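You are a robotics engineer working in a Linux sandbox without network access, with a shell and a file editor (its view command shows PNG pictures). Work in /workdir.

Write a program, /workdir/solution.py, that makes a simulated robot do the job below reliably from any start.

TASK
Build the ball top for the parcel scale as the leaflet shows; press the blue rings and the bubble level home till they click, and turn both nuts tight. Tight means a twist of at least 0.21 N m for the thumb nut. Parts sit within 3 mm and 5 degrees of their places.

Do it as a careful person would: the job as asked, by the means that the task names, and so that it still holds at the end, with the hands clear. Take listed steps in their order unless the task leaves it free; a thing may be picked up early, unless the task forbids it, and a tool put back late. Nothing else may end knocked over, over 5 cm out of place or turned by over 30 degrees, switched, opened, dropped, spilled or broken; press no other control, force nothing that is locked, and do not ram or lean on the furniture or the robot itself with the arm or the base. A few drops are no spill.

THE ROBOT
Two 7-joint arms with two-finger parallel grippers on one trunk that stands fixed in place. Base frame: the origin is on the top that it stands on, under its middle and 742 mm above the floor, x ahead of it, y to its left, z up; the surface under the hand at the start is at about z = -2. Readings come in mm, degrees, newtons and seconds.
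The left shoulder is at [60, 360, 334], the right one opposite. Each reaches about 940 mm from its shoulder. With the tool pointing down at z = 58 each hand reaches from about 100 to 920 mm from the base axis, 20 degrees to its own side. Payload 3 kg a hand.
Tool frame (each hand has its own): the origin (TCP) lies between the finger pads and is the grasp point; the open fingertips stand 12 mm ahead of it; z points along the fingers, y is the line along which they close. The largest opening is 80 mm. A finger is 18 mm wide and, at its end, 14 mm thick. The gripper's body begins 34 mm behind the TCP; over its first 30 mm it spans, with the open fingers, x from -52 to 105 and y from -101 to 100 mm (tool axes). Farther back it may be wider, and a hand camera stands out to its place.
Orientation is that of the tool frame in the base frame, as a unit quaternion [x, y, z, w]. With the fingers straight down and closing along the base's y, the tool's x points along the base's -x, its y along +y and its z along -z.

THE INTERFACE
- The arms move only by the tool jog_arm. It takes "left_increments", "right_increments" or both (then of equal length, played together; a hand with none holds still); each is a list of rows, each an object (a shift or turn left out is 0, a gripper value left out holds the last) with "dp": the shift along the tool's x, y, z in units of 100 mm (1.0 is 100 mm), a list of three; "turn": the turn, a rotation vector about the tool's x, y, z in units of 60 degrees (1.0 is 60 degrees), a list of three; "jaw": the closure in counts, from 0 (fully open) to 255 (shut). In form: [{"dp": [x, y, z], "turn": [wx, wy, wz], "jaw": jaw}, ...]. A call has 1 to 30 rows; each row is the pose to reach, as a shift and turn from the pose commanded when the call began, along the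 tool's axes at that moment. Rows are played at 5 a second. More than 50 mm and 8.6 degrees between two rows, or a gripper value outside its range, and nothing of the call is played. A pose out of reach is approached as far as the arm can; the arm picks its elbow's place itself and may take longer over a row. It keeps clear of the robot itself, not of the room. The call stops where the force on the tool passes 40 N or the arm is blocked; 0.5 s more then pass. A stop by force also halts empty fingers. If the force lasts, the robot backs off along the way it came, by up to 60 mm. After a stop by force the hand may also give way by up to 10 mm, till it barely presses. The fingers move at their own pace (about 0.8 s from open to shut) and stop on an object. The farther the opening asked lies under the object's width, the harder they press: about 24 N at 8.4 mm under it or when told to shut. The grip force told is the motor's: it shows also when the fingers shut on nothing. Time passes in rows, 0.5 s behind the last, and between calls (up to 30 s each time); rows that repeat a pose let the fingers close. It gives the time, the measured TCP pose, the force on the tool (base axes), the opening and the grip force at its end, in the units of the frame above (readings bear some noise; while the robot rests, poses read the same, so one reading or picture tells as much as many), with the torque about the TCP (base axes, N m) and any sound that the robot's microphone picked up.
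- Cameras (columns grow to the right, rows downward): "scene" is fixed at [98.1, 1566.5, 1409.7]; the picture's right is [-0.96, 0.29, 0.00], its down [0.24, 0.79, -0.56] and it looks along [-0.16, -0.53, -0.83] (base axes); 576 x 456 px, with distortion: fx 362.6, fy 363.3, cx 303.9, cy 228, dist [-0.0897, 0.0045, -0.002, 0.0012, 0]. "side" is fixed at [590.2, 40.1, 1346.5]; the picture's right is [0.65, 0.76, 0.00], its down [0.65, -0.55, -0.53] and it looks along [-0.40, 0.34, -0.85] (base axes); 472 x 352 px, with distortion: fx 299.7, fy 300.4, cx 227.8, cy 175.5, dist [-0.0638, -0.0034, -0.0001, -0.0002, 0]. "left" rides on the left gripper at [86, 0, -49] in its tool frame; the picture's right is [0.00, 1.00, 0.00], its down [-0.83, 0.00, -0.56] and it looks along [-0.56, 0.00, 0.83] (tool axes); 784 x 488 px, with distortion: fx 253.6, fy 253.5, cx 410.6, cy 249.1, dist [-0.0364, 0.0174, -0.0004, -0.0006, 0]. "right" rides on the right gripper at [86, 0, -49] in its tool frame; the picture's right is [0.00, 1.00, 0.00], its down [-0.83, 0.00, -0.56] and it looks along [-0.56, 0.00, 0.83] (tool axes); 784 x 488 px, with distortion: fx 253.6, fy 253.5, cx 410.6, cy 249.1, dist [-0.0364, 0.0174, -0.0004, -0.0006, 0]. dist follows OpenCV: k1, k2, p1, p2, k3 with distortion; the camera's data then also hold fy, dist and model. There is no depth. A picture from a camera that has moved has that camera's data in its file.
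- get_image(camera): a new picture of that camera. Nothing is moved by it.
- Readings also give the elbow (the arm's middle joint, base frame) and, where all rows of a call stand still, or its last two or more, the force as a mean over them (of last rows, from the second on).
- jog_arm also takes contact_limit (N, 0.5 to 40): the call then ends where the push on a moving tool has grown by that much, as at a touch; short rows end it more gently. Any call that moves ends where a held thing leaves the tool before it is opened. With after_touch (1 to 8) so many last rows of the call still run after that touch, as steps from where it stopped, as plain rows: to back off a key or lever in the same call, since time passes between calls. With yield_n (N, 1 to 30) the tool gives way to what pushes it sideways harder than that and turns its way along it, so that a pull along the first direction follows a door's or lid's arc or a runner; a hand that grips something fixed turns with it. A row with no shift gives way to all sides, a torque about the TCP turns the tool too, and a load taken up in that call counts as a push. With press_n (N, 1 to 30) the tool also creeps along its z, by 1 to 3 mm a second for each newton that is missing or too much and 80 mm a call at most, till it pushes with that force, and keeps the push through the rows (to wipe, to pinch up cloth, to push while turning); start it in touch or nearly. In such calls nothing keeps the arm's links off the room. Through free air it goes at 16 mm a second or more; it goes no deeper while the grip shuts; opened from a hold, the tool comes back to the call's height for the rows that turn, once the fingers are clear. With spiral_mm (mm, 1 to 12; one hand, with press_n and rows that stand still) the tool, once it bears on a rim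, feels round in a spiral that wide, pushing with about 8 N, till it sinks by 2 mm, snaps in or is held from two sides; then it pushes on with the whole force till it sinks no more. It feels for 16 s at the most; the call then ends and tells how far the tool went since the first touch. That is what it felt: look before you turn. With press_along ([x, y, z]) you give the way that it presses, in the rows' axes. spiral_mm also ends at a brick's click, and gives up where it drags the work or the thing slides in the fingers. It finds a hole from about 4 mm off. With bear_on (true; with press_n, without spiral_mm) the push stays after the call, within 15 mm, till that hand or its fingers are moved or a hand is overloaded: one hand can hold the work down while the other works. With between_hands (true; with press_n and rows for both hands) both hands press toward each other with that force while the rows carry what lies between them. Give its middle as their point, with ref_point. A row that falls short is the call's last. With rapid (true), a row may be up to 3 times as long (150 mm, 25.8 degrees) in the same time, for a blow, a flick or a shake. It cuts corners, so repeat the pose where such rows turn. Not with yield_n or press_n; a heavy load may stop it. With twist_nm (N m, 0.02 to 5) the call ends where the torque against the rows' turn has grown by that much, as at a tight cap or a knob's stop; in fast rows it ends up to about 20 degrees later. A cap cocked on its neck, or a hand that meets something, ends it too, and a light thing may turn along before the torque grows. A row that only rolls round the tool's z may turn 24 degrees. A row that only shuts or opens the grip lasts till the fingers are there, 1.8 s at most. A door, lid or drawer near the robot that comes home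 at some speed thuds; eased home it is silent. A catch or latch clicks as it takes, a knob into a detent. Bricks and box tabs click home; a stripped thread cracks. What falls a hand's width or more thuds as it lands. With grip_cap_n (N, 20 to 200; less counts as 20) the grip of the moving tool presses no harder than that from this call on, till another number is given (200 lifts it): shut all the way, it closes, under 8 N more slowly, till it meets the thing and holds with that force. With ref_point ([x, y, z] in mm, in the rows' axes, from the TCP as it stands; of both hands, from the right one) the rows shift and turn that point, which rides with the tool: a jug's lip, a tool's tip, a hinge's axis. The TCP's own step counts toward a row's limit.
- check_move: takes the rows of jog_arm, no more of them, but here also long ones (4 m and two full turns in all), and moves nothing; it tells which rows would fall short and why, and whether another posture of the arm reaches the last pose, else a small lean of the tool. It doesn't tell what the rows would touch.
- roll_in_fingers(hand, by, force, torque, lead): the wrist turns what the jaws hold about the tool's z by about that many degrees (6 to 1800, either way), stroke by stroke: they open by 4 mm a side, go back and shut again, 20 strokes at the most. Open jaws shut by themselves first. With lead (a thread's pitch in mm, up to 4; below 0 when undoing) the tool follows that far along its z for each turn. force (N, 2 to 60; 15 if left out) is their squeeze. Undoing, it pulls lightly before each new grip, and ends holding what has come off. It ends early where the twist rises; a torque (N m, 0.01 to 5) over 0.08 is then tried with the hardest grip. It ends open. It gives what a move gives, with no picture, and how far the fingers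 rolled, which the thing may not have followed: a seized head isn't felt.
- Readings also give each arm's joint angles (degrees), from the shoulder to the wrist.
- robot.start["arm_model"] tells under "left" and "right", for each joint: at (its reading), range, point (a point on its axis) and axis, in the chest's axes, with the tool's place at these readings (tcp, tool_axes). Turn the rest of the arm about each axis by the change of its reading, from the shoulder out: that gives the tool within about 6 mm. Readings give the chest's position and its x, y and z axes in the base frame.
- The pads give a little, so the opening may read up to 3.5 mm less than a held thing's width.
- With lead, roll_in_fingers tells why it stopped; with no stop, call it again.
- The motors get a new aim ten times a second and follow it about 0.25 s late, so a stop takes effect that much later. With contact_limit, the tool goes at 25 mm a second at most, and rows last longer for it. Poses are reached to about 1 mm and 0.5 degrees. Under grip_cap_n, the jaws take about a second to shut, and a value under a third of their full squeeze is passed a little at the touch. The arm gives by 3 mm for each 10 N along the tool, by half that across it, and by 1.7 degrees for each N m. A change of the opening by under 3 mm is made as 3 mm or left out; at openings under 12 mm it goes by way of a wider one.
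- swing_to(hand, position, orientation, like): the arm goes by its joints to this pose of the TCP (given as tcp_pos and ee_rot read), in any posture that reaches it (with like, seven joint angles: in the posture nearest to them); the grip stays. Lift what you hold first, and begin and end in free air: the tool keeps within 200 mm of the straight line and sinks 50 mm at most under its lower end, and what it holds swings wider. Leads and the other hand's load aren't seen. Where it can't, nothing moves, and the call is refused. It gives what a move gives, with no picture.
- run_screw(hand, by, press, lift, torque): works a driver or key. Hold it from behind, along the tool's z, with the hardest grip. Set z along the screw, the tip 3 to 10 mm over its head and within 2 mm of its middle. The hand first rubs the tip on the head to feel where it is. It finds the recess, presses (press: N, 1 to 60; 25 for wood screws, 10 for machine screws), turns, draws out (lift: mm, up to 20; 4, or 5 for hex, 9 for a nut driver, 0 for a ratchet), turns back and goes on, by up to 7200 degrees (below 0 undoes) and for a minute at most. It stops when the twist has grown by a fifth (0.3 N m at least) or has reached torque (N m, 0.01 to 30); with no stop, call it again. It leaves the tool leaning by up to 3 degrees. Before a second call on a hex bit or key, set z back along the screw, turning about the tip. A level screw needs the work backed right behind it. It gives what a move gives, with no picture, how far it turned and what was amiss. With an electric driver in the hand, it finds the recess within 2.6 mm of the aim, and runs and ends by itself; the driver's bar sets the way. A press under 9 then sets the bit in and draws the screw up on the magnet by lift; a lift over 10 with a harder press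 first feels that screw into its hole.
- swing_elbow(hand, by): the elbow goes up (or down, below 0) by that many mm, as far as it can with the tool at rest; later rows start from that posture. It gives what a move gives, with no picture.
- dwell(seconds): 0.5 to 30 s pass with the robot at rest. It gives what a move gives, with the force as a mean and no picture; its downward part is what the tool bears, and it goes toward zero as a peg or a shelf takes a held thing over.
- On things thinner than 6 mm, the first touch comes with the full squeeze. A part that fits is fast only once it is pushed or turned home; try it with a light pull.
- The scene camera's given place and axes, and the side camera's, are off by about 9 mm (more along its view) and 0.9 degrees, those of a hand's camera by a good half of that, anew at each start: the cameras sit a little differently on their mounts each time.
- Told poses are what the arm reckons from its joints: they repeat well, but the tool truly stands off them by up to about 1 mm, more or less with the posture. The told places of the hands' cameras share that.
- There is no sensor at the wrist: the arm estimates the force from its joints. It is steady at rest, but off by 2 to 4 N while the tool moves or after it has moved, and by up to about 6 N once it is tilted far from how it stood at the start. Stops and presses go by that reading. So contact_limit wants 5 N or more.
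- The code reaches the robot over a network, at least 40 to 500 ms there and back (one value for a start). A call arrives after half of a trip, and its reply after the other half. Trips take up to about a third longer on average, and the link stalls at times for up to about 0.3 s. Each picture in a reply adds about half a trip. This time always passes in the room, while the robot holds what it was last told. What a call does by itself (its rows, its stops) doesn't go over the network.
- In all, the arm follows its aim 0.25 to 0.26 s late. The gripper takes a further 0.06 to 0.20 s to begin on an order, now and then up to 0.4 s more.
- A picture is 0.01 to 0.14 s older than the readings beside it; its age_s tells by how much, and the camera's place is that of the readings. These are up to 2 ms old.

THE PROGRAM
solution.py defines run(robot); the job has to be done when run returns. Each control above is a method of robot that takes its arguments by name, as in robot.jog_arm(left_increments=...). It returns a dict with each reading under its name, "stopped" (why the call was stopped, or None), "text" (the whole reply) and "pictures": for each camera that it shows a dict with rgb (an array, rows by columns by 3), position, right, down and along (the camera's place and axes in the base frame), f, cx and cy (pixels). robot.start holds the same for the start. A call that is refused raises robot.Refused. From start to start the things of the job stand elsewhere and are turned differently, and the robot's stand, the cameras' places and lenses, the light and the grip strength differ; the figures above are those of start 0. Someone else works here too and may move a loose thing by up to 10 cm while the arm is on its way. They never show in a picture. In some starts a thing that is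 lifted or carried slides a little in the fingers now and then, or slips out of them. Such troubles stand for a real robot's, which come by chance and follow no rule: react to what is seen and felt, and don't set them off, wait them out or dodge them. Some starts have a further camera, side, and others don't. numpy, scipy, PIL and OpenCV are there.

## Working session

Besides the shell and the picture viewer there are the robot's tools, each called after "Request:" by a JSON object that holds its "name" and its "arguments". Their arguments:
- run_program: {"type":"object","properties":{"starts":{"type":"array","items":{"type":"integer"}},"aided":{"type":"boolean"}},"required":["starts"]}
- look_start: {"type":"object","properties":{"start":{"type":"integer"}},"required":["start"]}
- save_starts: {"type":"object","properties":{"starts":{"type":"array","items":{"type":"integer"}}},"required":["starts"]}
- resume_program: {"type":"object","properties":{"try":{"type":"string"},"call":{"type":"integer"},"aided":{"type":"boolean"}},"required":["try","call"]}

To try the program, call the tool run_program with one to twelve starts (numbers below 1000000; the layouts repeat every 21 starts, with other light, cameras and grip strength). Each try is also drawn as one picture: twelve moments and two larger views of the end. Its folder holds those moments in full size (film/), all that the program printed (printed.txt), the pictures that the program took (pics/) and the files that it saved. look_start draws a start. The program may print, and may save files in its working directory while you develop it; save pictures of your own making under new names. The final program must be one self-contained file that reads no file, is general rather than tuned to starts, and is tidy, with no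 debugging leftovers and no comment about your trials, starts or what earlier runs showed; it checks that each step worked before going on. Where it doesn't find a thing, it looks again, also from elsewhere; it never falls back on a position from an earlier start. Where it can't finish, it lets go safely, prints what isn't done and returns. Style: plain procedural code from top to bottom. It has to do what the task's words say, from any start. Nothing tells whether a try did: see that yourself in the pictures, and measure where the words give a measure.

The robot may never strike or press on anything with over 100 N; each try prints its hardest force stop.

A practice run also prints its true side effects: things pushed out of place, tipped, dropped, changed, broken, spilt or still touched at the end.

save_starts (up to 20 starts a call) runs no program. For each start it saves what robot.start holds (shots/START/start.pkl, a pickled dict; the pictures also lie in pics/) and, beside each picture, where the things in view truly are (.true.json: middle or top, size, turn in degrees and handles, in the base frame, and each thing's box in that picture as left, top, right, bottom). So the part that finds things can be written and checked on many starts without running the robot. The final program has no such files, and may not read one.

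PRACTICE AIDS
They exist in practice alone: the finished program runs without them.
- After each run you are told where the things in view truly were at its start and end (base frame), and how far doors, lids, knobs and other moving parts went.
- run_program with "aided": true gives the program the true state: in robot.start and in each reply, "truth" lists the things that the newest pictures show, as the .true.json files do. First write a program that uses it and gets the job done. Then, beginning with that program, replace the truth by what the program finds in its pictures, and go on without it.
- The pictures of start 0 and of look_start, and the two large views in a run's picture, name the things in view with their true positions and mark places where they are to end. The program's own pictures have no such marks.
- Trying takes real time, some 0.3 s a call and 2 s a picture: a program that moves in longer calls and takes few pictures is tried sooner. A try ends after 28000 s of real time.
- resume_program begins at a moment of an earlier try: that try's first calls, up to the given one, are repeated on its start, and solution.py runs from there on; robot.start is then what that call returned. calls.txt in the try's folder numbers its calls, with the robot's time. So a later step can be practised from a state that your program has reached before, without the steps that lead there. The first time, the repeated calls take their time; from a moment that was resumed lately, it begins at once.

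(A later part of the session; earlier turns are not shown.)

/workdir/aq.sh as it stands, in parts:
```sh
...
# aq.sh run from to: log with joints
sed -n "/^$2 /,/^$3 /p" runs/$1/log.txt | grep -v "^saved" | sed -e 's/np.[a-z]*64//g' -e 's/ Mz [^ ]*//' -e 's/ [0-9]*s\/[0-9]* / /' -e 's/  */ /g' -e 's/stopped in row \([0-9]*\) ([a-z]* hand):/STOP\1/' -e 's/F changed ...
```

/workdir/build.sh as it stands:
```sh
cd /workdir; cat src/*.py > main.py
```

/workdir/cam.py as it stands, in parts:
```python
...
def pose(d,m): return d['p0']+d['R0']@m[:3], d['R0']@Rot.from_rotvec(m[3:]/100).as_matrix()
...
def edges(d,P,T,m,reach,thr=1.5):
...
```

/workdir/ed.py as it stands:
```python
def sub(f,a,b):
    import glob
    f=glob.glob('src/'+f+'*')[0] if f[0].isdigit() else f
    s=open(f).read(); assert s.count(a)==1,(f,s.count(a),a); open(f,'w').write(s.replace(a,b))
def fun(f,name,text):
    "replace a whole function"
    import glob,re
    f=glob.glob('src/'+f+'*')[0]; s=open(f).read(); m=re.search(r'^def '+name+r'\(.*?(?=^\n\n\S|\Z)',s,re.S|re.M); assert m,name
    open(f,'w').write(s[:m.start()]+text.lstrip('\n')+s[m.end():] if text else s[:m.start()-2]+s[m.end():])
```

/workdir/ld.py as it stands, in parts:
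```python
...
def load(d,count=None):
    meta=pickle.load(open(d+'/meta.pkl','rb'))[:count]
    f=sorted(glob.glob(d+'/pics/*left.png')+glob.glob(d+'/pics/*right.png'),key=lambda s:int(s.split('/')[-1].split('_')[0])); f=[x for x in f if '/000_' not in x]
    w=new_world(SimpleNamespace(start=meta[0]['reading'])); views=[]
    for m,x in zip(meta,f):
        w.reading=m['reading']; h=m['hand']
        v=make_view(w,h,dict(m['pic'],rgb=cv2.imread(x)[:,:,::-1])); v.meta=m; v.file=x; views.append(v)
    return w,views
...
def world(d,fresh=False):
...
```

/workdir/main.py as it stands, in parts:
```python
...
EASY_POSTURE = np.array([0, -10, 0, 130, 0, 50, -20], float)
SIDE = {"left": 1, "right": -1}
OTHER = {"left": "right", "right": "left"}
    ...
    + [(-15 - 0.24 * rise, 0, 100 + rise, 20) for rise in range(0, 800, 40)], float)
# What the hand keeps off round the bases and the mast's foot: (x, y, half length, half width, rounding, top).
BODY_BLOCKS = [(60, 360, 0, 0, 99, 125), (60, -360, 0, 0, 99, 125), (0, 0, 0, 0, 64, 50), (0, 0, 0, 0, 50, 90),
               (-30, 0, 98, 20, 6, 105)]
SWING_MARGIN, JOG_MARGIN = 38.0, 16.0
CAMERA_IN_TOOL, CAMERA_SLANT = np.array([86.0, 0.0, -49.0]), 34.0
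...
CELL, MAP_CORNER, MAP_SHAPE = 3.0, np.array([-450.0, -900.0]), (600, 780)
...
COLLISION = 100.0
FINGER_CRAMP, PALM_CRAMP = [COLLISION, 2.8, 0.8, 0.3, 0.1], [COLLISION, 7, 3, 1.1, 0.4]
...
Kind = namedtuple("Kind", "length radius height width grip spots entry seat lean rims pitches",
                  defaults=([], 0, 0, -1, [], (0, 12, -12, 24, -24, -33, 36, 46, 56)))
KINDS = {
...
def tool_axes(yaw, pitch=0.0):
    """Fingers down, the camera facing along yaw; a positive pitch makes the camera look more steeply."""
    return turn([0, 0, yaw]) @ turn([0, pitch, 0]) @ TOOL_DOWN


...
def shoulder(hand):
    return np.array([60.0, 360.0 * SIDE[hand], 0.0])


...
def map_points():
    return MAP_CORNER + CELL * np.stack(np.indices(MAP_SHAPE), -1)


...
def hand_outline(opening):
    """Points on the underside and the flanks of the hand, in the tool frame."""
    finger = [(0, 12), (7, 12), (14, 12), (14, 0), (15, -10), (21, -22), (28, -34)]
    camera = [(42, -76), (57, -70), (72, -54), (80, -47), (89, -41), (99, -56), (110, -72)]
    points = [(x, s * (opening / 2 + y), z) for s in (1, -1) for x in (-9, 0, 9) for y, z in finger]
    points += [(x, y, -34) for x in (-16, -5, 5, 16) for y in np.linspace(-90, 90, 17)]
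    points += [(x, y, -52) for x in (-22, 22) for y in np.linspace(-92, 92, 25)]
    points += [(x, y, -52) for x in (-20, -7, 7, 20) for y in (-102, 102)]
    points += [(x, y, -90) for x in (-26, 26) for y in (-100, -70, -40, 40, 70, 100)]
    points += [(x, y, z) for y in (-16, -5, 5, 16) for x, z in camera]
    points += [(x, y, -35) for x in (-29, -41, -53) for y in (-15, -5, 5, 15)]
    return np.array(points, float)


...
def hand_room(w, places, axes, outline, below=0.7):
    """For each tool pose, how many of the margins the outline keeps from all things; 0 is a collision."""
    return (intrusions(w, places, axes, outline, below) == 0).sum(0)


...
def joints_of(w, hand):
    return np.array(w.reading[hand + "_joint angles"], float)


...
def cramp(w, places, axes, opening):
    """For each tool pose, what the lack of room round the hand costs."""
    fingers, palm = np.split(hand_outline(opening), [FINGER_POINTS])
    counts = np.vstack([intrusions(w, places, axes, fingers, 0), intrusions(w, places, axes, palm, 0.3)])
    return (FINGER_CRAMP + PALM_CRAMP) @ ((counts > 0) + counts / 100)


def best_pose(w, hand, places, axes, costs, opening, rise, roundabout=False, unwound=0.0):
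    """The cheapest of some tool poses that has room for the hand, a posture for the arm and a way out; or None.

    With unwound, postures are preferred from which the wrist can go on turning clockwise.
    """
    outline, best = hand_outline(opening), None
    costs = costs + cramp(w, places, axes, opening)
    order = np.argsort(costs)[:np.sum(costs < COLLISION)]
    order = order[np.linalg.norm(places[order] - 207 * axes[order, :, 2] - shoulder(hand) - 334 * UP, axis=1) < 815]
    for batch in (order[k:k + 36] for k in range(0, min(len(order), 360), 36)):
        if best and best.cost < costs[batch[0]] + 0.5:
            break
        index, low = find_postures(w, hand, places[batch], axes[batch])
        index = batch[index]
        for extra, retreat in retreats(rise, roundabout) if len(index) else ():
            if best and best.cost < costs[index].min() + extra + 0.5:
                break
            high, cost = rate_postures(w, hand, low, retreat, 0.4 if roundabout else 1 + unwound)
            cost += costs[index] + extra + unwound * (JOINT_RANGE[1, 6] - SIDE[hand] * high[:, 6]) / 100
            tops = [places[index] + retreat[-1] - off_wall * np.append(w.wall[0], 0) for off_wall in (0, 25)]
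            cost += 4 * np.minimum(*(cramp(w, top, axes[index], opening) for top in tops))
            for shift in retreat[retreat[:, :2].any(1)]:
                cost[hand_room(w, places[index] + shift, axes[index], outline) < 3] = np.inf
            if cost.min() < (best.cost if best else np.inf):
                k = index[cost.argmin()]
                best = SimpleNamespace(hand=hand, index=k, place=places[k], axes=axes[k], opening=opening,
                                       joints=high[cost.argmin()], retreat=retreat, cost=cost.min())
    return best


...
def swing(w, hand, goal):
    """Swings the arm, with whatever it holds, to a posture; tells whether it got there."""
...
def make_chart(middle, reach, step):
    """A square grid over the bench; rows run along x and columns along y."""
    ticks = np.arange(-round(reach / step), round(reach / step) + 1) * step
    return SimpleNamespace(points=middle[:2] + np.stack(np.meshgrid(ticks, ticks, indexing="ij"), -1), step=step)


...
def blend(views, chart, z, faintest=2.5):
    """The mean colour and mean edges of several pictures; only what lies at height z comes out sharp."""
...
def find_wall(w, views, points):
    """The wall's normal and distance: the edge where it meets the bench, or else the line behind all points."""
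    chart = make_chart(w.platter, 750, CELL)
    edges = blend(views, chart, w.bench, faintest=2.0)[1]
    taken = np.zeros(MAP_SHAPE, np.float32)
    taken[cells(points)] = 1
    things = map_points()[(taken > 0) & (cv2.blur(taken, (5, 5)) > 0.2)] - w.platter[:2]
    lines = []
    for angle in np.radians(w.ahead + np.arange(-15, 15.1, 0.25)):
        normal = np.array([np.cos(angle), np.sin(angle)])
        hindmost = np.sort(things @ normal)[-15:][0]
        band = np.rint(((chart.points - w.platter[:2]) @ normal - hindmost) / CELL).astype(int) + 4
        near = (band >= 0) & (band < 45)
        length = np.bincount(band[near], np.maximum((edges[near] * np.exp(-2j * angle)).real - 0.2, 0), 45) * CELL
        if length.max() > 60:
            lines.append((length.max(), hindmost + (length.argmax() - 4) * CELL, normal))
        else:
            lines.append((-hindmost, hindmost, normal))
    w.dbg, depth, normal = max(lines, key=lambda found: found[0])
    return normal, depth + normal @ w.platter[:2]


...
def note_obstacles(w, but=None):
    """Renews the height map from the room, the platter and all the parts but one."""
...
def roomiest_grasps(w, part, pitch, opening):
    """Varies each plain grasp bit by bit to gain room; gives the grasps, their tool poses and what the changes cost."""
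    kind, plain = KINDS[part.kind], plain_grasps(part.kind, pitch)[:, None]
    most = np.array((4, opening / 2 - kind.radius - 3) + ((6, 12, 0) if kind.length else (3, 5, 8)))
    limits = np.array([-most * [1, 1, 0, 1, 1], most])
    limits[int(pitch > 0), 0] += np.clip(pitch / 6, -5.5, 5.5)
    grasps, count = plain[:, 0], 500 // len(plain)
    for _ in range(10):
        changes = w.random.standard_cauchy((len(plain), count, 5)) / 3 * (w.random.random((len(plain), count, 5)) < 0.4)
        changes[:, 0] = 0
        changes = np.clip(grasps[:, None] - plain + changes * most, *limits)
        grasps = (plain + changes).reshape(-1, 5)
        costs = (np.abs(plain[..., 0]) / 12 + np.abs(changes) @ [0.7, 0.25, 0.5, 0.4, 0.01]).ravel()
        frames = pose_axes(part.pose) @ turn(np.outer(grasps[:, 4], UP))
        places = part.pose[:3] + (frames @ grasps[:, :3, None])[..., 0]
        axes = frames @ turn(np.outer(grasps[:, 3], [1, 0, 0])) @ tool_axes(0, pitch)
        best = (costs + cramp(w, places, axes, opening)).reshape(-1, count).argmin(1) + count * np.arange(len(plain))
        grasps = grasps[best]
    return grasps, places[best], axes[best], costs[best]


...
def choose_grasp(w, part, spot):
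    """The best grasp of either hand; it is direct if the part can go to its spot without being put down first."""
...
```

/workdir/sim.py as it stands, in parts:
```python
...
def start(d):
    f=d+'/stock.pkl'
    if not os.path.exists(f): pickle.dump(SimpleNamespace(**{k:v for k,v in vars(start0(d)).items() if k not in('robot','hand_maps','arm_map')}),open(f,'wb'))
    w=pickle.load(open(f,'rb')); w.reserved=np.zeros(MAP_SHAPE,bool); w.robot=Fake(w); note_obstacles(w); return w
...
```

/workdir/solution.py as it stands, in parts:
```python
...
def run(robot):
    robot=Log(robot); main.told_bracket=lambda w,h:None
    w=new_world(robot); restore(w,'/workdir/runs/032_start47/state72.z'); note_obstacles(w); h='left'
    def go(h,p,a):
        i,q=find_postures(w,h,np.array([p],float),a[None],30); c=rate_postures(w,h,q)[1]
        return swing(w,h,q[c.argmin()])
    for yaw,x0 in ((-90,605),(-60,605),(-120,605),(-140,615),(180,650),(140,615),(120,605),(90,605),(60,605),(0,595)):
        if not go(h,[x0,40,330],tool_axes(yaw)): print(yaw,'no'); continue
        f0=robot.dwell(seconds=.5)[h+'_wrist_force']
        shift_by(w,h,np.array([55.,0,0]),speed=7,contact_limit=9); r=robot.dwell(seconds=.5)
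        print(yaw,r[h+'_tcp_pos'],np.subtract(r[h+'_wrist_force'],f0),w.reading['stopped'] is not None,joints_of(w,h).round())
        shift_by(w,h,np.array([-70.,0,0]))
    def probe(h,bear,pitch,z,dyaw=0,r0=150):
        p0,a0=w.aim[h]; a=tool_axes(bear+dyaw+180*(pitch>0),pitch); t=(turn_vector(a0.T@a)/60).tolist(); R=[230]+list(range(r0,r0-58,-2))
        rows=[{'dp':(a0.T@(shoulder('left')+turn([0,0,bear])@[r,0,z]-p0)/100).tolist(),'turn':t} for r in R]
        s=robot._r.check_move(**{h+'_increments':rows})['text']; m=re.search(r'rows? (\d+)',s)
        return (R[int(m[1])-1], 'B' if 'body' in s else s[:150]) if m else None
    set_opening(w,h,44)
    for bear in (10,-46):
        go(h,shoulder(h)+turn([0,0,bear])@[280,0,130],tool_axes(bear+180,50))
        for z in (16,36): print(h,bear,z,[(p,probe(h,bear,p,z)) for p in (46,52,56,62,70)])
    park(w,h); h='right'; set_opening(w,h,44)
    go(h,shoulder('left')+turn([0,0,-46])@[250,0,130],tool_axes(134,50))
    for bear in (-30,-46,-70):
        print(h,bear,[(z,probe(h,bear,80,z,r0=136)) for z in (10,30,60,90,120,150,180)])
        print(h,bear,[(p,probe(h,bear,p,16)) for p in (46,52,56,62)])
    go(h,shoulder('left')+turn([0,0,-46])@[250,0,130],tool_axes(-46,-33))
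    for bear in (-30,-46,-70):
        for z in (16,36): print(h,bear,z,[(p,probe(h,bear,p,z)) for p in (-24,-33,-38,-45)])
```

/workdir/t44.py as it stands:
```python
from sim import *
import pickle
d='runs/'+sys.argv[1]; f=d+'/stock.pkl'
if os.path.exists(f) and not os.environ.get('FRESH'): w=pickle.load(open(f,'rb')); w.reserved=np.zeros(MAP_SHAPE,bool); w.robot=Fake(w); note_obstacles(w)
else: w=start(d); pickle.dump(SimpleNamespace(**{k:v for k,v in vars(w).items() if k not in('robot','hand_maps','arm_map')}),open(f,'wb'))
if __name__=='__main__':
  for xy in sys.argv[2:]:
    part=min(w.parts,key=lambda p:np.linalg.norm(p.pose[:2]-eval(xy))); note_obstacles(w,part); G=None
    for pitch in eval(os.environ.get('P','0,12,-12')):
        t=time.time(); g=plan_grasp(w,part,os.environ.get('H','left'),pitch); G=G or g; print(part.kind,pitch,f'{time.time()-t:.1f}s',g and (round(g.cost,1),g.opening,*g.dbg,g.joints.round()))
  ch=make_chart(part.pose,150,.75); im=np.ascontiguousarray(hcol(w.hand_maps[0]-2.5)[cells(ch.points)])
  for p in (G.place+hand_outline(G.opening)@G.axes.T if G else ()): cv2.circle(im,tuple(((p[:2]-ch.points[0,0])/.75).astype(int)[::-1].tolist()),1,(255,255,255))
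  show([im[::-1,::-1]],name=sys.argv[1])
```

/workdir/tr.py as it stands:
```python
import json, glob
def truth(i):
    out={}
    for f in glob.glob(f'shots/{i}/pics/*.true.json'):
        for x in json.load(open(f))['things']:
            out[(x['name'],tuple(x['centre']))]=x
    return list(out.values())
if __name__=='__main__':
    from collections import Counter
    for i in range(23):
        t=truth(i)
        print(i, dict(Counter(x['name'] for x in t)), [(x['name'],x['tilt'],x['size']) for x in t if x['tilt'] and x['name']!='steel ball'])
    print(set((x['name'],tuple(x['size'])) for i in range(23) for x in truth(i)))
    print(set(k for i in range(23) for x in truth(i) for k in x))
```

```bash
cd /workdir && grep -n -B7 -A3 "passed" runs/033_start47/log.txt | sed 's/  */ /g' | cut -c1-200
```

```text
18-18 124s/16 jog_a l [560.2 40.2 330.5] F [ 4 -2 1] Mz 0.0 op 80.1 q [ 31 8 2 109 0 63 -87] 
19-19 125s/16 swing l [615.4 39.7 329.5] F [ 0 -1 -1] Mz 0.02 op 80.1 q [ 28 16 2 97 -1 67 -109] dq 2
20-20 126s/17 dwell r secon=0.5 [ 221.8 -219.1 672.5] F [3 0 1] Mz -0.1 op 80.1 q [ 41 -45 0 105 0 120 0] 
21-21 131s/19 jog_a l conta=9 [637.3 39.5 330.3] F [1 0 2] Mz 0.16 op 80.1 q [ 27 20 2 93 -1 67 -110] stopped in row 20 (left hand): F changed by as much as was asked; cp now lies on the row's line, a
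22-22 132s/19 dwell r secon=0.5 [ 221.8 -219.1 672.5] F [3 0 1] Mz -0.09 op 80.1 q [ 41 -45 0 105 0 120 0] 
23-23 133s/20 jog_a l [566.6 40.2 329.9] F [ 2 -2 2] Mz 0.06 op 80.1 q [ 28 9 4 107 -1 64 -107] 
24-24 135s/21 swing l [510.5 10.6 358.5] F [1 0 0] Mz 0.02 op 80.1 q [ 29 2 8 113 4 64 -135] dq 13
25:25 136s/21 swing l [616.1 29.9 341.5] F [-1 -2 1] Mz 0.0 op 80.1 q [ 27 17 4 95 0 68 -147] dq 6 stopped (left hand): F passed its limit at 188 N (the readings are from after the stop); cp is now th
26-26 138s/22 swing l [547.9 -48.8 355.4] F [1 0 0] Mz 0.05 op 80.1 q [ 29 15 11 96 4 70 -163] dq 2
27-27 139s/22 swing l [ 467.5 -116.5 371.7] F [-1 -1 -1] Mz 0.1 op 80.1 q [ 30 13 17 97 8 71 -178] dq 3
28-28 141s/23 swing l [615.4 40.5 330.6] F [0 0 0] Mz 0.03 op 80.1 q [ 27 16 3 97 -1 67 -190] dq 2
```

```bash
cd /workdir; cat > t61.py <<'E'
from ld import *
import os
ims=[]
for r in sys.argv[1:]:
    d='runs/'+r; f=d+'/wallin.pkl'
    if not os.path.exists(f):
        def spy(w,views,points):
            chart = make_chart(w.platter, 750, CELL); c,e,t=blend(views, chart, w.bench, faintest=2.0)
            pickle.dump((w.platter,w.ahead,w.bench,w.tall,np.float32(points),np.complex64(e),np.uint8(c.clip(0,255))),open(f,'wb')); return fw(w,views,points)
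        fw=find_wall; main.find_wall=spy; import io,contextlib
        with contextlib.redirect_stdout(io.StringIO()): world(d,True)
    platter,ahead,bench,tall,points,e,c=pickle.load(open(f,'rb')); n,dd=pickle.load(open(d+'/world.pkl','rb'))['wall']
    ch=make_chart(platter,750,CELL); band=np.rint((ch.points@n-dd)/3).astype(int)+14; near=(band>=0)&(band<20); a=np.arctan2(n[1],n[0])
    L=np.bincount(band[near],np.maximum((e[near]*np.exp(-2j*a)).real-.2,0),20)*3
    top=map_points()[(tall>150)&(tall<170)]@n
    print(r,round(dd-n@platter[:2]),round(np.degrees(a)-ahead,1),'board',round(top.max()-dd),L.astype(int))
E
for a in "032_start47 032_start58 032_start50 030_start51 030_start63 030_start19" "032_start30 032_start24 030_start20 030_start32 029_start15 029_start4"; do OMP_NUM_THREADS=1 python t61.py $a & done; wait
```

```text
032_start47 471 -2.0 board -119 [ 79  78  85  89 100 127 156 193 245 242 238 256 383 427 437 411 362 315 248 168]
032_start58 419 -3.0 board -117 [ 62  59  59  62  69  83 146 226 278 256 169 252 409 452 467 419 341 248 178 113]
032_start50 480 5.8 board -109 [ 96 100 103 107 121 138 182 261 344 289 134 230 371 433 453 436 387 325 251 175]
030_start51 430 6.2 board -118 [130 133 126  97  95 106 125 155 192 229 196 164 266 387 411 400 369 307 234 146]
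030_start63 435 -0.0 board -116 [123 112  98  86  85 121 137 169 288 364 249 267 381 452 469 449 394 328 264 200]
030_start19 416 -0.8 board -101 [  0   2  13  48  78  93  89  91  80  78  90 111 189 316 441 376 184 254 409 440]
032_start30 429 6.0 board -116 [103 101  87  75  55  67 103 137 174 242 226 155 294 398 423 403 354 289 215 151]
032_start24 463 4.2 board -117 [ 77  80  88  88  93 123 152 202 287 300 193 166 368 442 468 460 413 354 282 187]
030_start20 435 0.2 board -113 [ 73  80  81  84 104 139 168 197 235 233 186 321 408 442 453 431 379 294 197 127]
030_start32 413 -1.5 board -115 [ 56  81  82  83  76  69  89 131 197 232 229 211 243 364 447 438 401 342 269 223]
029_start15 428 0.2 board -115 [ 56  75  77  74  75  92 121 155 181 173 168 196 323 389 390 359 305 226 174 128]
029_start4 432 0.2 board -115 [113 122  92  78  86  94 117 150 193 224 222 219 312 448 488 462 429 372 289 191]
```

```bash
cd /workdir && python - <<'E'
from ed import *
sub('55','''    """The wall's normal and distance: the edge where it meets the bench, or else the line behind all points."""
''','''    """The wall's normal and distance: the edge where it meets the bench, or else the line behind all points.

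    The top of the shadow at the wall's foot may show as a clearer edge, five cells behind the true one.
    """
''')
sub('55','''        band = np.rint(((chart.points - w.platter[:2]) @ normal - hindmost) / CELL).astype(int) + 4
        near = (band >= 0) & (band < 45)
        length = np.bincount(band[near], np.maximum((edges[near] * np.exp(-2j * angle)).real - 0.2, 0), 45) * CELL
        if length.max() > 60:
            lines.append((length.max(), hindmost + (length.argmax() - 4) * CELL, normal))
''','''        band = np.rint(((chart.points - w.platter[:2]) @ normal - hindmost) / CELL).astype(int) + 9
        near = (band >= 0) & (band < 50)
        length = np.bincount(band[near], np.maximum((edges[near] * np.exp(-2j * angle)).real - 0.2, 0), 50) * CELL
        best = 5 + length[5:].argmax()
        if length[best] > 60:
            true = best - 5 * (length[best - 5] > length[best] / 3)
            lines.append((length[best], hindmost + (true - 9) * CELL, normal))
''')
E
sh build.sh; rm -f runs/*/world.pkl runs/*/stock.pkl runs/*/wallin.pkl
python - <<'E'
s=open('/workdir/solution.py').read()
a=s.index('    for yaw,x0'); b=s.index('    def probe')
s=s[:a]+s[b:]
s=s.replace("note_obstacles(w); h='left'","w.room[map_points()[...,0]>720]=3000; note_obstacles(w); h='left'").replace("[280,0,130]","[300,0,150]").replace("[250,0,130]","[270,0,150]")
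s=s.replace("        return swing(w,h,q[c.argmin()])","        print('go',len(c) and hand_room(w,np.array([p],float),a[None],hand_outline(80))[0]>3 and swing(w,h,q[c.argmin()]),joints_of(w,h).round())")
open('/workdir/solution.py','w').write(s)
E
```

```text
(no output)
```

Request:
{"name": "resume_program", "arguments": {"try": "032_start47", "call": 72}}

```text
start 47: the program ran to its end; ended at 105 s after 83 calls; force stops 0; side effects: none; picture: runs/034_start47/film.png
truly, at the start (base frame, mm): ball top platter middle [271.0, 380.0, 29.0], turned 91.0 degrees; ball cup middle [212.0, 581.0, 11.0], turned -165.0 degrees; steel ball middle [470.0, 367.0, 13.0], turned 142.0 degrees; ball cup middle [415.0, 548.0, 11.0], turned -174.0 degrees; steel ball middle [266.0, 60.0, 8.0], turned -27.0 degrees; steel ball middle [553.0, 61.0, 8.0], turned -39.0 degrees; ball cup middle [308.0, 555.0, 11.0], turned 55.0 degrees; steel ball middle [360.0, 34.0, 8.0], turned -173.0 degrees; ball cup middle [571.0, 609.0, 11.0], turned -126.0 degrees; steel ball middle [440.0, -25.0, 8.0], turned 149.0 degrees; stop bar middle [473.0, 534.0, 8.0], turned -93.0 degrees; retaining ring middle [102.0, 65.0, 1.0], turned 65.0 degrees; retaining ring middle [46.0, 194.0, 1.0], turned -95.0 degrees; retaining ring middle [171.0, 139.0, 1.0], turned -19.0 degrees; retaining ring middle [642.0, 44.0, 1.0], turned 35.0 degrees; retaining ring middle [385.0, 119.0, 1.0], turned 79.0 degrees
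truly, at the end (base frame, mm): ball top platter middle [271.0, 380.0, 29.0], turned 91.0 degrees; ball cup middle [212.0, 581.0, 11.0], turned -165.0 degrees; steel ball middle [470.0, 367.0, 13.0], turned 142.0 degrees; ball cup middle [415.0, 548.0, 11.0], turned -174.0 degrees; steel ball middle [266.0, 60.0, 8.0], turned -27.0 degrees; ball cup middle [140.0, 522.0, 11.0], turned 124.0 degrees; steel ball middle [553.0, 61.0, 8.0], turned -39.0 degrees; ball cup middle [308.0, 555.0, 11.0], turned 55.0 degrees; steel ball middle [360.0, 34.0, 8.0], turned -173.0 degrees; ball cup middle [571.0, 609.0, 11.0], turned -126.0 degrees; steel ball middle [440.0, -25.0, 8.0], turned 149.0 degrees; stop bar middle [473.0, 534.0, 8.0], turned -93.0 degrees; retaining ring middle [102.0, 65.0, 1.0], turned 65.0 degrees; retaining ring middle [46.0, 194.0, 1.0], turned -95.0 degrees; retaining ring middle [171.0, 139.0, 1.0], turned -19.0 degrees; retaining ring middle [642.0, 44.0, 1.0], turned 35.0 degrees
 20, 21, 22, 23, 24, 25, 26, 27, 28, 29, 30 (row 1:')), (-33, (230, 'right hand would fall short: row 1, 2, 3, 4, 5, 6, 7, 8, 9, 10, 11, 12, 13, 14, 15, 16, 17, 18, 19, 20, 21, 22, 23, 24, 25, 26, 27, 28, 29, 30 (row 1:')), (-38, (230, 'right hand would fall short: row 1, 2, 3, 4, 5, 6, 7, 8, 9, 10, 11, 12, 13, 14, 15, 16, 17, 18, 19, 20, 21, 22, 23, 24, 25, 26, 27, 28, 29, 30 (row 1:')), (-45, (230, 'right hand would fall short: row 1, 2, 3, 4, 5, 6, 7, 8, 9, 10, 11, 12, 13, 14, 15, 16, 17, 18, 19, 20, 21, 22, 23, 24, 25, 26, 27, 28, 29, 30 (row 1:'))]
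right -30 36 [(-24, (230, 'right hand would fall short: row 1, 2, 3, 4, 5, 6, 7, 8, 9, 10, 11, 12, 13, 14, 15, 16, 17, 18, 19, 20, 21, 22, 23, 24, 25, 26, 27, 28, 29, 30 (row 1:')), (-33, (230, 'right hand would fall short: row 1, 2, 3, 4, 5, 6, 7, 8, 9, 10, 11, 12, 13, 14, 15, 16, 17, 18, 19, 20, 21, 22, 23, 24, 25, 26, 27, 28, 29, 30 (row 1:')), (-38, (230, 'right hand would fall short: row 1, 2, 3, 4, 5, 6, 7, 8, 9, 10, 11, 12, 13, 14, 15, 16, 17, 18, 19, 20, 21, 22, 23, 24, 25, 26, 27, 28, 29, 30 (row 1:')), (-45, (230, 'right hand would fall short: row 1, 2, 3, 4, 5, 6, 7, 8, 9, 10, 11, 12, 13, 14, 15, 16, 17, 18, 19, 20, 21, 22, 23, 24, 25, 26, 27, 28, 29, 30 (row 1:'))]
right -46 16 [(-24, (230, 'right hand would fall short: row 1, 2, 3, 4, 5, 6, 7, 8, 9, 10, 11, 12, 13, 14, 15, 16, 17, 18, 19, 20, 21, 22, 23, 24, 25, 26, 27, 28, 29, 30 (row 1:')), (-33, (230, 'right hand would fall short: row 1, 2, 3, 4, 5, 6, 7, 8, 9, 10, 11, 12, 13, 14, 15, 16, 17, 18, 19, 20, 21, 22, 23, 24, 25, 26, 27, 28, 29, 30 (row 1:')), (-38, (230, 'right hand would fall short: row 1, 2, 3, 4, 5, 6, 7, 8, 9, 10, 11, 12, 13, 14, 15, 16, 17, 18, 19, 20, 21, 22, 23, 24, 25, 26, 27, 28, 29, 30 (row 1:')), (-45, (230, 'right hand would fall short: row 1, 2, 3, 4, 5, 6, 7, 8, 9, 10, 11, 12, 13, 14, 15, 16, 17, 18, 19, 20, 21, 22, 23, 24, 25, 26, 27, 28, 29, 30 (row 1:'))]
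right -46 36 [(-24, (230, 'right hand would fall short: row 1, 2, 3, 4, 5, 6, 7, 8, 9, 10, 11, 12, 13, 14, 15, 16, 17, 18, 19, 20, 21, 22, 23, 24, 25, 26, 27, 28, 29, 30 (row 1:')), (-33, (230, 'right hand would fall short: row 1, 2, 3, 4, 5, 6, 7, 8, 9, 10, 11, 12, 13, 14, 15, 16, 17, 18, 19, 20, 21, 22, 23, 24, 25, 26, 27, 28, 29, 30 (row 1:')), (-38, (230, 'B')), (-45, (230, 'B'))]
right -70 16 [(-24, (230, 'B')), (-33, (230, 'B')), (-38, (230, 'B')), (-45, (230, 'B'))]
right -70 36 [(-24, (230, 'B')), (-33, (230, 'B')), (-38, (230, 'B')), (-45, (230, 'B'))]
```

```bash
cd /workdir && sed -e 's/[a-z]* hand would fall short: row//g' -e 's/\([0-9]*, \)\{6,\}/../g' runs/034_start47/printed.txt | cut -c1-230 | head -16
```

```text
go 0 [-23.   2.  -6. 118. -16.  58. -95.]
left 10 16 [(46, (230, 'B')), (52, (230, 'B')), (56, (230, ' ..30 (row 1: ')), (62, (230, ' ..30 (row 1: ')), (70, (230, ' ..30 (row 1: '))]
left 10 36 [(46, (230, 'B')), (52, (230, 'B')), (56, (230, ' ..30 (row 1: ')), (62, (230, ' ..30 (row 1: ')), (70, (230, ' ..30 (row 1: '))]
go 0 [-23.   2.  -6. 118. -16.  58. -95.]
left -46 16 [(46, (230, 'B')), (52, (230, 'B')), (56, (230, 'B')), (62, (230, 'B')), (70, (230, 'B'))]
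left -46 36 [(46, (230, 'B')), (52, (230, 'B')), (56, (230, 'B')), (62, (230, 'B')), (70, (230, 'B'))]
go 0 [ 41. -45.  -0. 105.   0. 120.   0.]
right -30 [(10, (230, ' ..30 (row 1:')), (30, (230, ' ..30 (row 1:')), (60, (230, ' ..30 (row 1:')), (90, (230, ' ..30 (row 1:')), (120, (230, ' ..30 (row 1:')), (150, (230, ' ..30 (row 1:')), (180, (230, ' ..30 (row 1:'))]
right -30 [(46, (230, ' ..30 (row 1:')), (52, (230, ' ..30 (row 1:')), (56, (230, ' ..30 (row 1:')), (62, (230, ' ..30 (row 1:'))]
right -46 [(10, (230, ' ..30 (row 1:')), (30, (230, ' ..30 (row 1:')), (60, (230, ' ..30 (row 1:')), (90, (230, ' ..30 (row 1:')), (120, (230, ' ..30 (row 1:')), (150, (230, ' ..30 (row 1:')), (180, (230, ' ..30 (row 1:'))]
right -46 [(46, (230, ' ..30 (row 1:')), (52, (230, ' ..30 (row 1:')), (56, (230, ' ..30 (row 1:')), (62, (230, ' ..30 (row 1:'))]
right -70 [(10, (230, ' ..30 (row 1:')), (30, (230, ' ..30 (row 1:')), (60, (230, ' ..30 (row 1:')), (90, (230, ' ..30 (row 1:')), (120, (230, ' ..30 (row 1:')), (150, (230, ' ..30 (row 1:')), (180, (230, ' ..30 (row 1:'))]
right -70 [(46, (230, ' ..30 (row 1:')), (52, (230, ' ..30 (row 1:')), (56, (230, ' ..30 (row 1:')), (62, (230, ' ..30 (row 1:'))]
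go 0 [ 41. -45.  -0. 105.   0. 120.   0.]
right -30 16 [(-24, (230, ' ..30 (row 1:')), (-33, (230, ' ..30 (row 1:')), (-38, (230, ' ..30 (row 1:')), (-45, (230, ' ..30 (row 1:'))]
right -30 36 [(-24, (230, ' ..30 (row 1:')), (-33, (230, ' ..30 (row 1:')), (-38, (230, ' ..30 (row 1:')), (-45, (230, ' ..30 (row 1:'))]
```

```bash
cd /workdir; python - <<'E'
s=open('/workdir/solution.py').read()
s=s.replace("180*(pitch>0)","180*(pitch<0)").replace("tool_axes(bear+180,50)","tool_axes(bear,50)").replace("tool_axes(134,50)","tool_axes(-46,50)").replace("tool_axes(-46,-33)","tool_axes(134,-33)").replace("else s[:150]","else s.split('(row')[-1][3:22]")
open('/workdir/solution.py','w').write(s)
E
```

```text
(no output)
```

Request:
{"name": "resume_program", "arguments": {"try": "032_start47", "call": 72}}

```text
start 47: the program ran to its end; ended at 117 s after 88 calls; force stops 0; side effects: none; picture: runs/035_start47/film.png
truly, at the start (base frame, mm): ball top platter middle [271.0, 380.0, 29.0], turned 91.0 degrees; ball cup middle [212.0, 581.0, 11.0], turned -165.0 degrees; steel ball middle [470.0, 367.0, 13.0], turned 142.0 degrees; ball cup middle [415.0, 548.0, 11.0], turned -174.0 degrees; steel ball middle [266.0, 60.0, 8.0], turned -27.0 degrees; steel ball middle [553.0, 61.0, 8.0], turned -39.0 degrees; ball cup middle [308.0, 555.0, 11.0], turned 55.0 degrees; steel ball middle [360.0, 34.0, 8.0], turned -173.0 degrees; ball cup middle [571.0, 609.0, 11.0], turned -126.0 degrees; steel ball middle [440.0, -25.0, 8.0], turned 149.0 degrees; stop bar middle [473.0, 534.0, 8.0], turned -93.0 degrees; retaining ring middle [102.0, 65.0, 1.0], turned 65.0 degrees; retaining ring middle [46.0, 194.0, 1.0], turned -95.0 degrees; retaining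 ring middle [171.0, 139.0, 1.0], turned -19.0 degrees; retaining ring middle [642.0, 44.0, 1.0], turned 35.0 degrees; retaining ring middle [385.0, 119.0, 1.0], turned 79.0 degrees
truly, at the end (base frame, mm): ball top platter middle [271.0, 380.0, 29.0], turned 91.0 degrees; ball cup middle [212.0, 581.0, 11.0], turned -165.0 degrees; steel ball middle [470.0, 367.0, 13.0], turned 142.0 degrees; ball cup middle [415.0, 548.0, 11.0], turned -174.0 degrees; steel ball middle [266.0, 60.0, 8.0], turned -27.0 degrees; ball cup middle [140.0, 522.0, 11.0], turned 124.0 degrees; steel ball middle [553.0, 61.0, 8.0], turned -39.0 degrees; ball cup middle [308.0, 555.0, 11.0], turned 55.0 degrees; steel ball middle [360.0, 34.0, 8.0], turned -173.0 degrees; ball cup middle [571.0, 609.0, 11.0], turned -126.0 degrees; steel ball middle [440.0, -25.0, 8.0], turned 149.0 degrees; stop bar middle [473.0, 534.0, 8.0], turned -93.0 degrees; retaining ring middle [102.0, 65.0, 1.0], turned 65.0 degrees; retaining ring middle [46.0, 194.0, 1.0], turned -95.0 degrees; retaining ring middle [171.0, 139.0, 1.0], turned -19.0 degrees; retaining ring middle [385.0, 119.0, 1.0], turned 79.0 degrees
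go True [-10.   9.   0. 139.   0.  82.   0.]
left 10 16 [(46, (128, 'B')), (52, (116, 'B')), (56, (110, 'B')), (62, (98, 'B')), (70, None)]
left 10 36 [(46, (128, 'B')), (52, (116, 'B')), (56, (112, 'B')), (62, (110, 'B')), (70, (110, 'B'))]
go True [ 43.   9.   3. 139.  -0.  82.   0.]
left -46 16 [(46, (132, 'B')), (52, (122, 'B')), (56, (114, 'B')), (62, (102, 'B')), (70, None)]
left -46 36 [(46, (132, 'B')), (52, (122, 'B')), (56, (114, 'B')), (62, (114, 'B')), (70, (114, 'B'))]
go True [ 57.  19.   4. 128.  76.  48.  44.]
right -30 [(10, None), (30, (112, 'B')), (60, (112, 'B')), (90, (112, 'B')), (120, (112, 'B')), (150, (110, 'B')), (180, None)]
right -30 [(46, (132, 'B')), (52, (120, 'B')), (56, (114, 'B')), (62, (102, 'B'))]
right -46 [(10, None), (30, (112, 'B')), (60, (112, 'B')), (90, (112, 'B')), (120, (112, 'B')), (150, (110, 'B')), (180, None)]
right -46 [(46, (132, 'B')), (52, (122, 'B')), (56, (114, 'B')), (62, (102, 'B'))]
right -70 [(10, None), (30, (112, 'B')), (60, (112, 'B')), (90, (112, 'B')), (120, (112, 'B')), (150, (112, 'B')), (180, None)]
right -70 [(46, (132, 'B')), (52, (120, 'B')), (56, (114, 'B')), (62, (102, 'B'))]
go True [ -1.  38.  64. 134.  -3.  20. -76.]
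right -30 16 [(-24, (130, 'B')), (-33, (120, 'B')), (-38, (114, 'B')), (-45, (106, 'B'))]
right -30 36 [(-24, (130, 'B')), (-33, (120, 'B')), (-38, (114, 'B')), (-45, (114, 'B'))]
right -46 16 [(-24, (130, 'B')), (-33, (120, 'B')), (-38, (114, 'B')), (-45, (106, 'B'))]
right -46 36 [(-24, (130, 'B')), (-33, (120, 'B')), (-38, (114, 'B')), (-45, (114, 'B'))]
right -70 16 [(-24, (130, 'B')), (-33, (120, 'B')), (-38, (114, 'B')), (-45, (106, 'B'))]
right -70 36 [(-24, (130, 'B')), (-33, (120, 'B')), (-38, (114, 'B')), (-45, (114, 'B'))]
```

```bash
cd /workdir; cp -r src src_bak4; python - <<'E'
from ed import *
sub('00','''# What the hand keeps off round the bases and the mast's foot: (x, y, half length, half width, rounding, top).
BODY_BLOCKS = [(60, 360, 0, 0, 99, 125), (60, -360, 0, 0, 99, 125), (0, 0, 0, 0, 64, 50), (0, 0, 0, 0, 50, 90),
               (-30, 0, 98, 20, 6, 105)]
''','''# The bases and the mast's foot in the height map: (x, y, half length, half width, rounding, top).
BODY_BLOCKS = [(60, 360, 0, 0, 90, 140), (60, -360, 0, 0, 90, 140), (0, 0, 0, 0, 64, 50), (0, 0, 0, 0, 50, 90),
               (-30, 0, 98, 20, 6, 105)]
# The robot takes no part of a hand into a cylinder of this size round each base.
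GUARD_RADIUS, GUARD_TOP = 103.0, 170.0
''')
sub('00','(0, 12, -12, 24, -24, -33, 36, 46, 56)))','(0, 12, -12, 24, -24, -33, 36, -36, 46, 53, 60)))')
sub('20','for x in (-29, -41, -53) for y','for x in (-28, -40, -52) for y')
sub('20','[(x, y, -35) for x in (-28','[(x, y, -39) for x in (-28')
sub('20','''    return (FINGER_CRAMP + PALM_CRAMP) @ ((counts > 0) + counts / 100)
''','''    x, y, z = (places[:, None] + hand_outline(opening) @ axes.transpose(0, 2, 1)).T
    depth = GUARD_RADIUS - np.where(z < GUARD_TOP, np.hypot(x - BASE[0], np.abs(y) - BASE[1]), np.inf).min(0)
    guard = COLLISION * (depth > 0) + 1.5 * np.maximum(depth + 2, 0)
    return (FINGER_CRAMP + PALM_CRAMP) @ ((counts > 0) + counts / 100) + guard
''')
sub('20','''                cost[hand_room(w, places[index] + shift, axes[index], outline) < 3] = np.inf
''','''                cost[cramp(w, places[index] + shift, axes[index], opening) > 14] = np.inf
''')
sub('20','''    outline, best = hand_outline(opening), None
    costs = costs + cramp(w, places, axes, opening)
''','''    costs, best = costs + cramp(w, places, axes, opening), None
''')
sub('10','np.array([60.0, 360.0 * SIDE[hand], 0.0])','BASE * [1, SIDE[hand], 1]')
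sub('00','SIDE = {','BASE = np.array([60.0, 360.0, 0.0])\nSIDE = {')
E
sh build.sh; (for h in left right; do H=$h P=-33,-36,46,53,60 python t44.py 032_start58 141,276; done | sed 's/np.[a-z]*64//g;s/array//g;s/  */ /g' > /tmp/a.txt &  for h in left right; do H=$h P=-33,-36,46,53,60 python t44.py 032_start30 169,378; done | sed 's/np.[a-z]*64//g;s/array//g;s/  */ /g' > /tmp/b.txt; wait); cat /tmp/a.txt /tmp/b.txt | grep -v " high \| all "
```

```text
nut -33 0.3s None
nut -36 0.3s None
nut 46 0.3s None
nut 53 1.1s ((17.8), 41.0, ([ 10, -1, 22, 0, 319]), 0, [(3), (3)], ([ 57., -57., 80.]), ([ 44., 8., -0., 155., 2., 70., 1.]))
nut 60 0.3s None
nut -33 0.7s ((23.7), 80, ([ -9, -21, 22, 0, 117]), 0, [(3), (3)], ([80., 0., 80.]), ([ 24., 50., 46., 115., -25., 10., -40.]))
nut -36 0.5s ((17.6), 41.0, ([ -9, 0, 23, 0, 125]), 0, [(3), (3)], ([80., 0., 80.]), ([ 25., 47., 48., 118., 1., 10., -69.]))
nut 46 0.3s None
nut 53 1.0s ((18.6), 41.0, ([ 10, -1, 22, 0, 319]), 0, [(3), (3)], ([80., 0., 80.]), ([ 47., 39., 22., 109., 67., 41., 49.]))
nut 60 0.3s None
cup -33 0.3s None
cup -36 0.3s None
cup 46 0.3s None
cup 53 0.4s None
cup 60 0.6s ((21.4), 80, ([ 8, -18, 39, 1, 356]), 0, [(4), (3)], ([57., 57., 80.]), ([ -6., 6., -1., 157., -10., 77., -3.]))
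cup -33 0.3s None
cup -36 0.3s None
cup 46 0.3s None
cup 53 0.3s None
cup 60 0.3s ((20.1), 80, ([ 10, -18, 39, -1, -5]), 0, [(4), (3)], ([ 0., 0., 280.]), ([55., 49., 20., 60., 42., 91., 71.]))
```

```bash
cd /workdir && python - <<'E'
from ed import *
sub('00','(60, 360, 0, 0, 90, 140), (60, -360, 0, 0, 90, 140)','(60, 360, 0, 0, 82, 140), (60, -360, 0, 0, 82, 140)')
sub('00','103.0, 170.0','101.5, 170.0')
sub('20','[(x, y, -39) for x in (-28, -40, -52)','[(x, y, -40) for x in (-28, -40, -51)')
sub('70','''        costs = (np.abs(plain[..., 0]) / 12 + np.abs(changes) @ [0.7, 0.25, 0.5, 0.4, 0.01]).ravel()
''','''        costs = (np.abs(plain[..., 0]) / 12 + np.abs(changes) @ [1, 0.25, 0.5, 0.4, 0.01]).ravel()
''')
E
sh build.sh; cat > g.sh <<'E'
for h in left right; do H=$h P=$1 python t44.py $2 $3; done | sed 's/np.[a-z]*64//g;s/array//g;s/  */ /g' | grep -v " high \| all \|None"
E
sh g.sh -33,-36,46,53,60 032_start58 141,276;  sh g.sh -33,-36,46,53,60 032_start30 169,378; sh g.sh 0,12,-12,24,-24,-33,-36,36,46,53,60 032_start30 28,-82
```

```text
nut 53 0.6s ((18.5), 41.0, ([ 8, 0, 21, 0, 319]), 0, [(3), (3)], ([ 57., -57., 80.]), ([ 44., 8., -0., 155., 2., 70., 1.]))
nut -33 0.6s ((19.2), 41.0, ([-10, 0, 21, 0, 123]), 0, [(3), (4)], ([57., 57., 80.]), ([ 34., 52., 44., 107., -17., 14., -48.]))
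nut -36 0.7s ((17.7), 41.0, ([ -6, 0, 24, 0, 126]), 0, [(3), (3)], ([80., 0., 80.]), ([ 25., 48., 48., 118., 0., 11., -69.]))
nut 53 0.6s ((19.3), 41.0, ([ 8, 0, 21, 0, 319]), 0, [(3), (3)], ([80., 0., 80.]), ([ 52., 39., 16., 107., 69., 44., 48.]))
cup 60 0.5s ((21.1), 80, ([ 4, -17, 39, -2, 358]), 0, [(4), (3)], ([80., 0., 80.]), ([ 0., 8., -0., 153., -1., 79., -3.]))
cup 60 0.5s ((22.1), 80, ([ 4, -18, 39, 0, 358]), 0, [(4), (3)], ([ 57., -57., 80.]), ([52., 59., 16., 69., 39., 85., 50.]))
ring -24 0.5s ((13.7), 52.0, ([ -2, 3, 19, 0, 130]), 0, [(2), (3)], ([80., 0., 80.]), ([ 78., 18., 2., 132., 14., 52., -160.]))
ring -33 0.6s ((13.6), 52.0, ([ 0, 0, 19, 0, 132]), 0, [(1), (3)], ([80., 0., 80.]), ([ 50., 24., 28., 127., 6., 60., -154.]))
ring -36 1.0s ((31.9), 46.0, ([ -5, 0, 21, 0, 142]), 0, [(1), (1)], ([80., 0., 80.]), ([ 55., 23., 21., 127., 15., 62., -152.]))
ring 46 0.6s ((18.0), 52.0, ([ 5, -3, 18, 0, 322]), 0, [(1), (4)], ([80., 0., 80.]), ([ 50., 30., 25., 120., 15., 71., 28.]))
ring 53 0.7s ((24.8), 46.0, ([ 6, 0, 20, 0, 322]), 0, [(1), (2)], ([80., 0., 80.]), ([ 52., 33., 21., 115., 17., 79., 26.]))
ring -12 0.7s ((24.5), 80, ([ -4, 17, 17, 0, 132]), 0, [(2), (3)], ([80., 0., 80.]), ([ 47., 7., 13., 157., -140., -15., 70.]))
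ring -24 0.6s ((10.4), 52.0, ([ -1, 1, 18, 0, 110]), 0, [(4), (3)], ([ 0., 0., 160.]), ([ 130., -22., -27., 163., 151., -14., -160.]))
ring -33 0.7s ((15.0), 52.0, ([ 0, 0, 19, 0, 120]), 0, [(3), (3)], ([80., 0., 80.]), ([ 102., -9., -22., 172., 117., 20., -156.]))
ring -36 0.7s ((30.6), 52.0, ([ -1, 0, 21, 0, 132]), 0, [(1), (1)], ([80., 0., 80.]), ([ -23., 36., 54., 161., -131., -9., 27.]))
ring 46 0.5s ((21.3), 52.0, ([ 5, -3, 18, 0, 322]), 0, [(1), (4)], ([80., 0., 80.]), ([ 62., -5., -0., 172., 87., 45., 18.]))
ring 53 0.6s ((27.6), 46.0, ([ 6, 0, 20, 0, 322]), 0, [(1), (2)], ([80., 0., 80.]), ([ 55., -1., 0., 170., 85., 53., 13.]))
```

```bash
cd /workdir && cat > t62.py <<'E'
from sim import *
import io,contextlib
for r in sys.argv[1:]:
    with contextlib.redirect_stdout(io.StringIO()): w=start('runs/'+r)
    n,d=w.wall; t=np.array([-n[1],n[0]]); B=map_points()[w.tall>0]; out=[]; parts=w.parts
    for p in parts:
        rel=(B-p.pose[:2])@np.array([n,t]).T; level=np.abs(rel[:,0])<3
        if d-n@p.pose[:2]<215:
            L=rel[level&(rel[:,1]>0),1]; R=-rel[level&(rel[:,1]<0),1]; w.parts=[p]; g=choose_grasp(w,p,None)
            out.append(f"{p.kind}{p.pose[:2].round()} wall{d-n@p.pose[:2]:.0f} L{L.min() if len(L) else -1:.0f} R{R.min() if len(R) else -1:.0f} "+(f"{g.hand[0]} c{g.cost-10:.0f} p{np.degrees(np.arcsin(g.axes[2,0])):.0f} r{g.dbg[2][0]}{g.dbg[2][1]} {g.dbg[3]}" if g else 'NONE'))
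    print(r,len(parts),'; '.join(out),flush=True)
E
echo 028_start1 028_start2 032_start24 029_start4 032_start47 014_start48 029_start7 032_start50 030_start51 032_start30 029_start10 030_start32 025_start12 025_start13 028_start14 029_start15 032_start58 028_start17 028_start18 030_start19 030_start20 030_start63 | OMP_NUM_THREADS=1 OPENBLAS_NUM_THREADS=1 timeout 570 xargs -P2 -n1 python t62.py 2>&1 | sed 's/  */ /g' | tail -30
```

```text
028_start1 19 
028_start2 19 nut[528. 60.] wall170 L50 R107 l c3 p0 r33 [ 0. 0. 80.]; ball[486. 15.] wall182 L111 R46 l c3 p0 r33 [ 0. 0. 80.]
032_start24 19 
029_start4 19 
032_start47 19 ring[644. 43.] wall80 L65 R94 l c24 p-0 r41 [ 0. 0. 280.]; cup[572. 609.] wall159 L-1 R81 l c0 p-0 r55 [ 0. 0. 80.]; ball[554. 60.] wall170 L48 R111 l c3 p0 r33 [ 0. 0. 80.]
014_start48 19 bar[813. 617.] wall175 L-1 R75 l c3 p0 r55 [ 0. 0. 80.]; ball[558. 138.] wall158 L44 R93 l c12 p12 r43 [ 0. 0. 280.]
029_start7 19 ball[ 575. -171.] wall167 L84 R87 l c2 p0 r54 [ 0. 0. 80.]
032_start50 19 ball[532. -89.] wall199 L38 R197 l c2 p0 r24 [ 0. 0. 80.]; ball[ 631. -151.] wall94 L88 R147 l c6 p-12 r53 [ 0. 0. 80.]
032_start30 19 nut[598. -50.] wall108 L66 R99 r c13 p-0 r42 [ 0. 0. 280.]; cup[434. 464.] wall159 L-1 R48 l c8 p-12 r33 [ 0. 0. 160.]
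030_start51 19 nut[629. 100.] wall109 L65 R100 l c11 p-0 r42 [ 0. 0. 280.]; cup[876. 579.] wall160 L-1 R47 l c31 p53 r22 [ 0. 0. 280.]
029_start10 19 ball[523. 32.] wall198 L43 R114 l c4 p0 r33 [ 0. 0. 80.]
030_start32 19 nut[542. 161.] wall185 L43 R114 l c3 p0 r33 [ 0. 0. 80.]; ball[591. 101.] wall112 L70 R89 l c10 p0 r43 [ 0. 0. 80.]
025_start12 19 ball[596. 535.] wall214 L436 R-1 l c9 p-12 r23 [ 0. 0. 80.]; ball[573. 254.] wall185 L74 R85 l c1 p0 r54 [ 0. 0. 80.]
025_start13 19 nut[ 563. -269.] wall125 L51 R114 r c12 p-12 r43 [ 0. 0. 160.]
028_start14 19 level[621. 433.] wall200 L154 R98 l c0 p0 r55 [ 0. 0. 80.]; nut[ 470. -128.] wall202 L61 R65 l c2 p-0 r54 [ 0. 0. 160.]
032_start58 19 cup[552. 573.] wall197 L144 R81 l c0 p0 r55 [ 0. 0. 80.]
029_start15 19 ring[611. 47.] wall111 L78 R78 l c14 p0 r42 [ 0. 0. 280.]
028_start17 19 nut[ 531. -151.] wall181 L61 R165 l c1 p0 r54 [ 0. 0. 80.]; ball[533. 2.] wall208 L486 R323 l c13 p-12 r23 [ 0. 0. 80.]
028_start18 19 ring[548. -49.] wall166 L74 R85 l c2 p0 r54 [ 0. 0. 160.]
```

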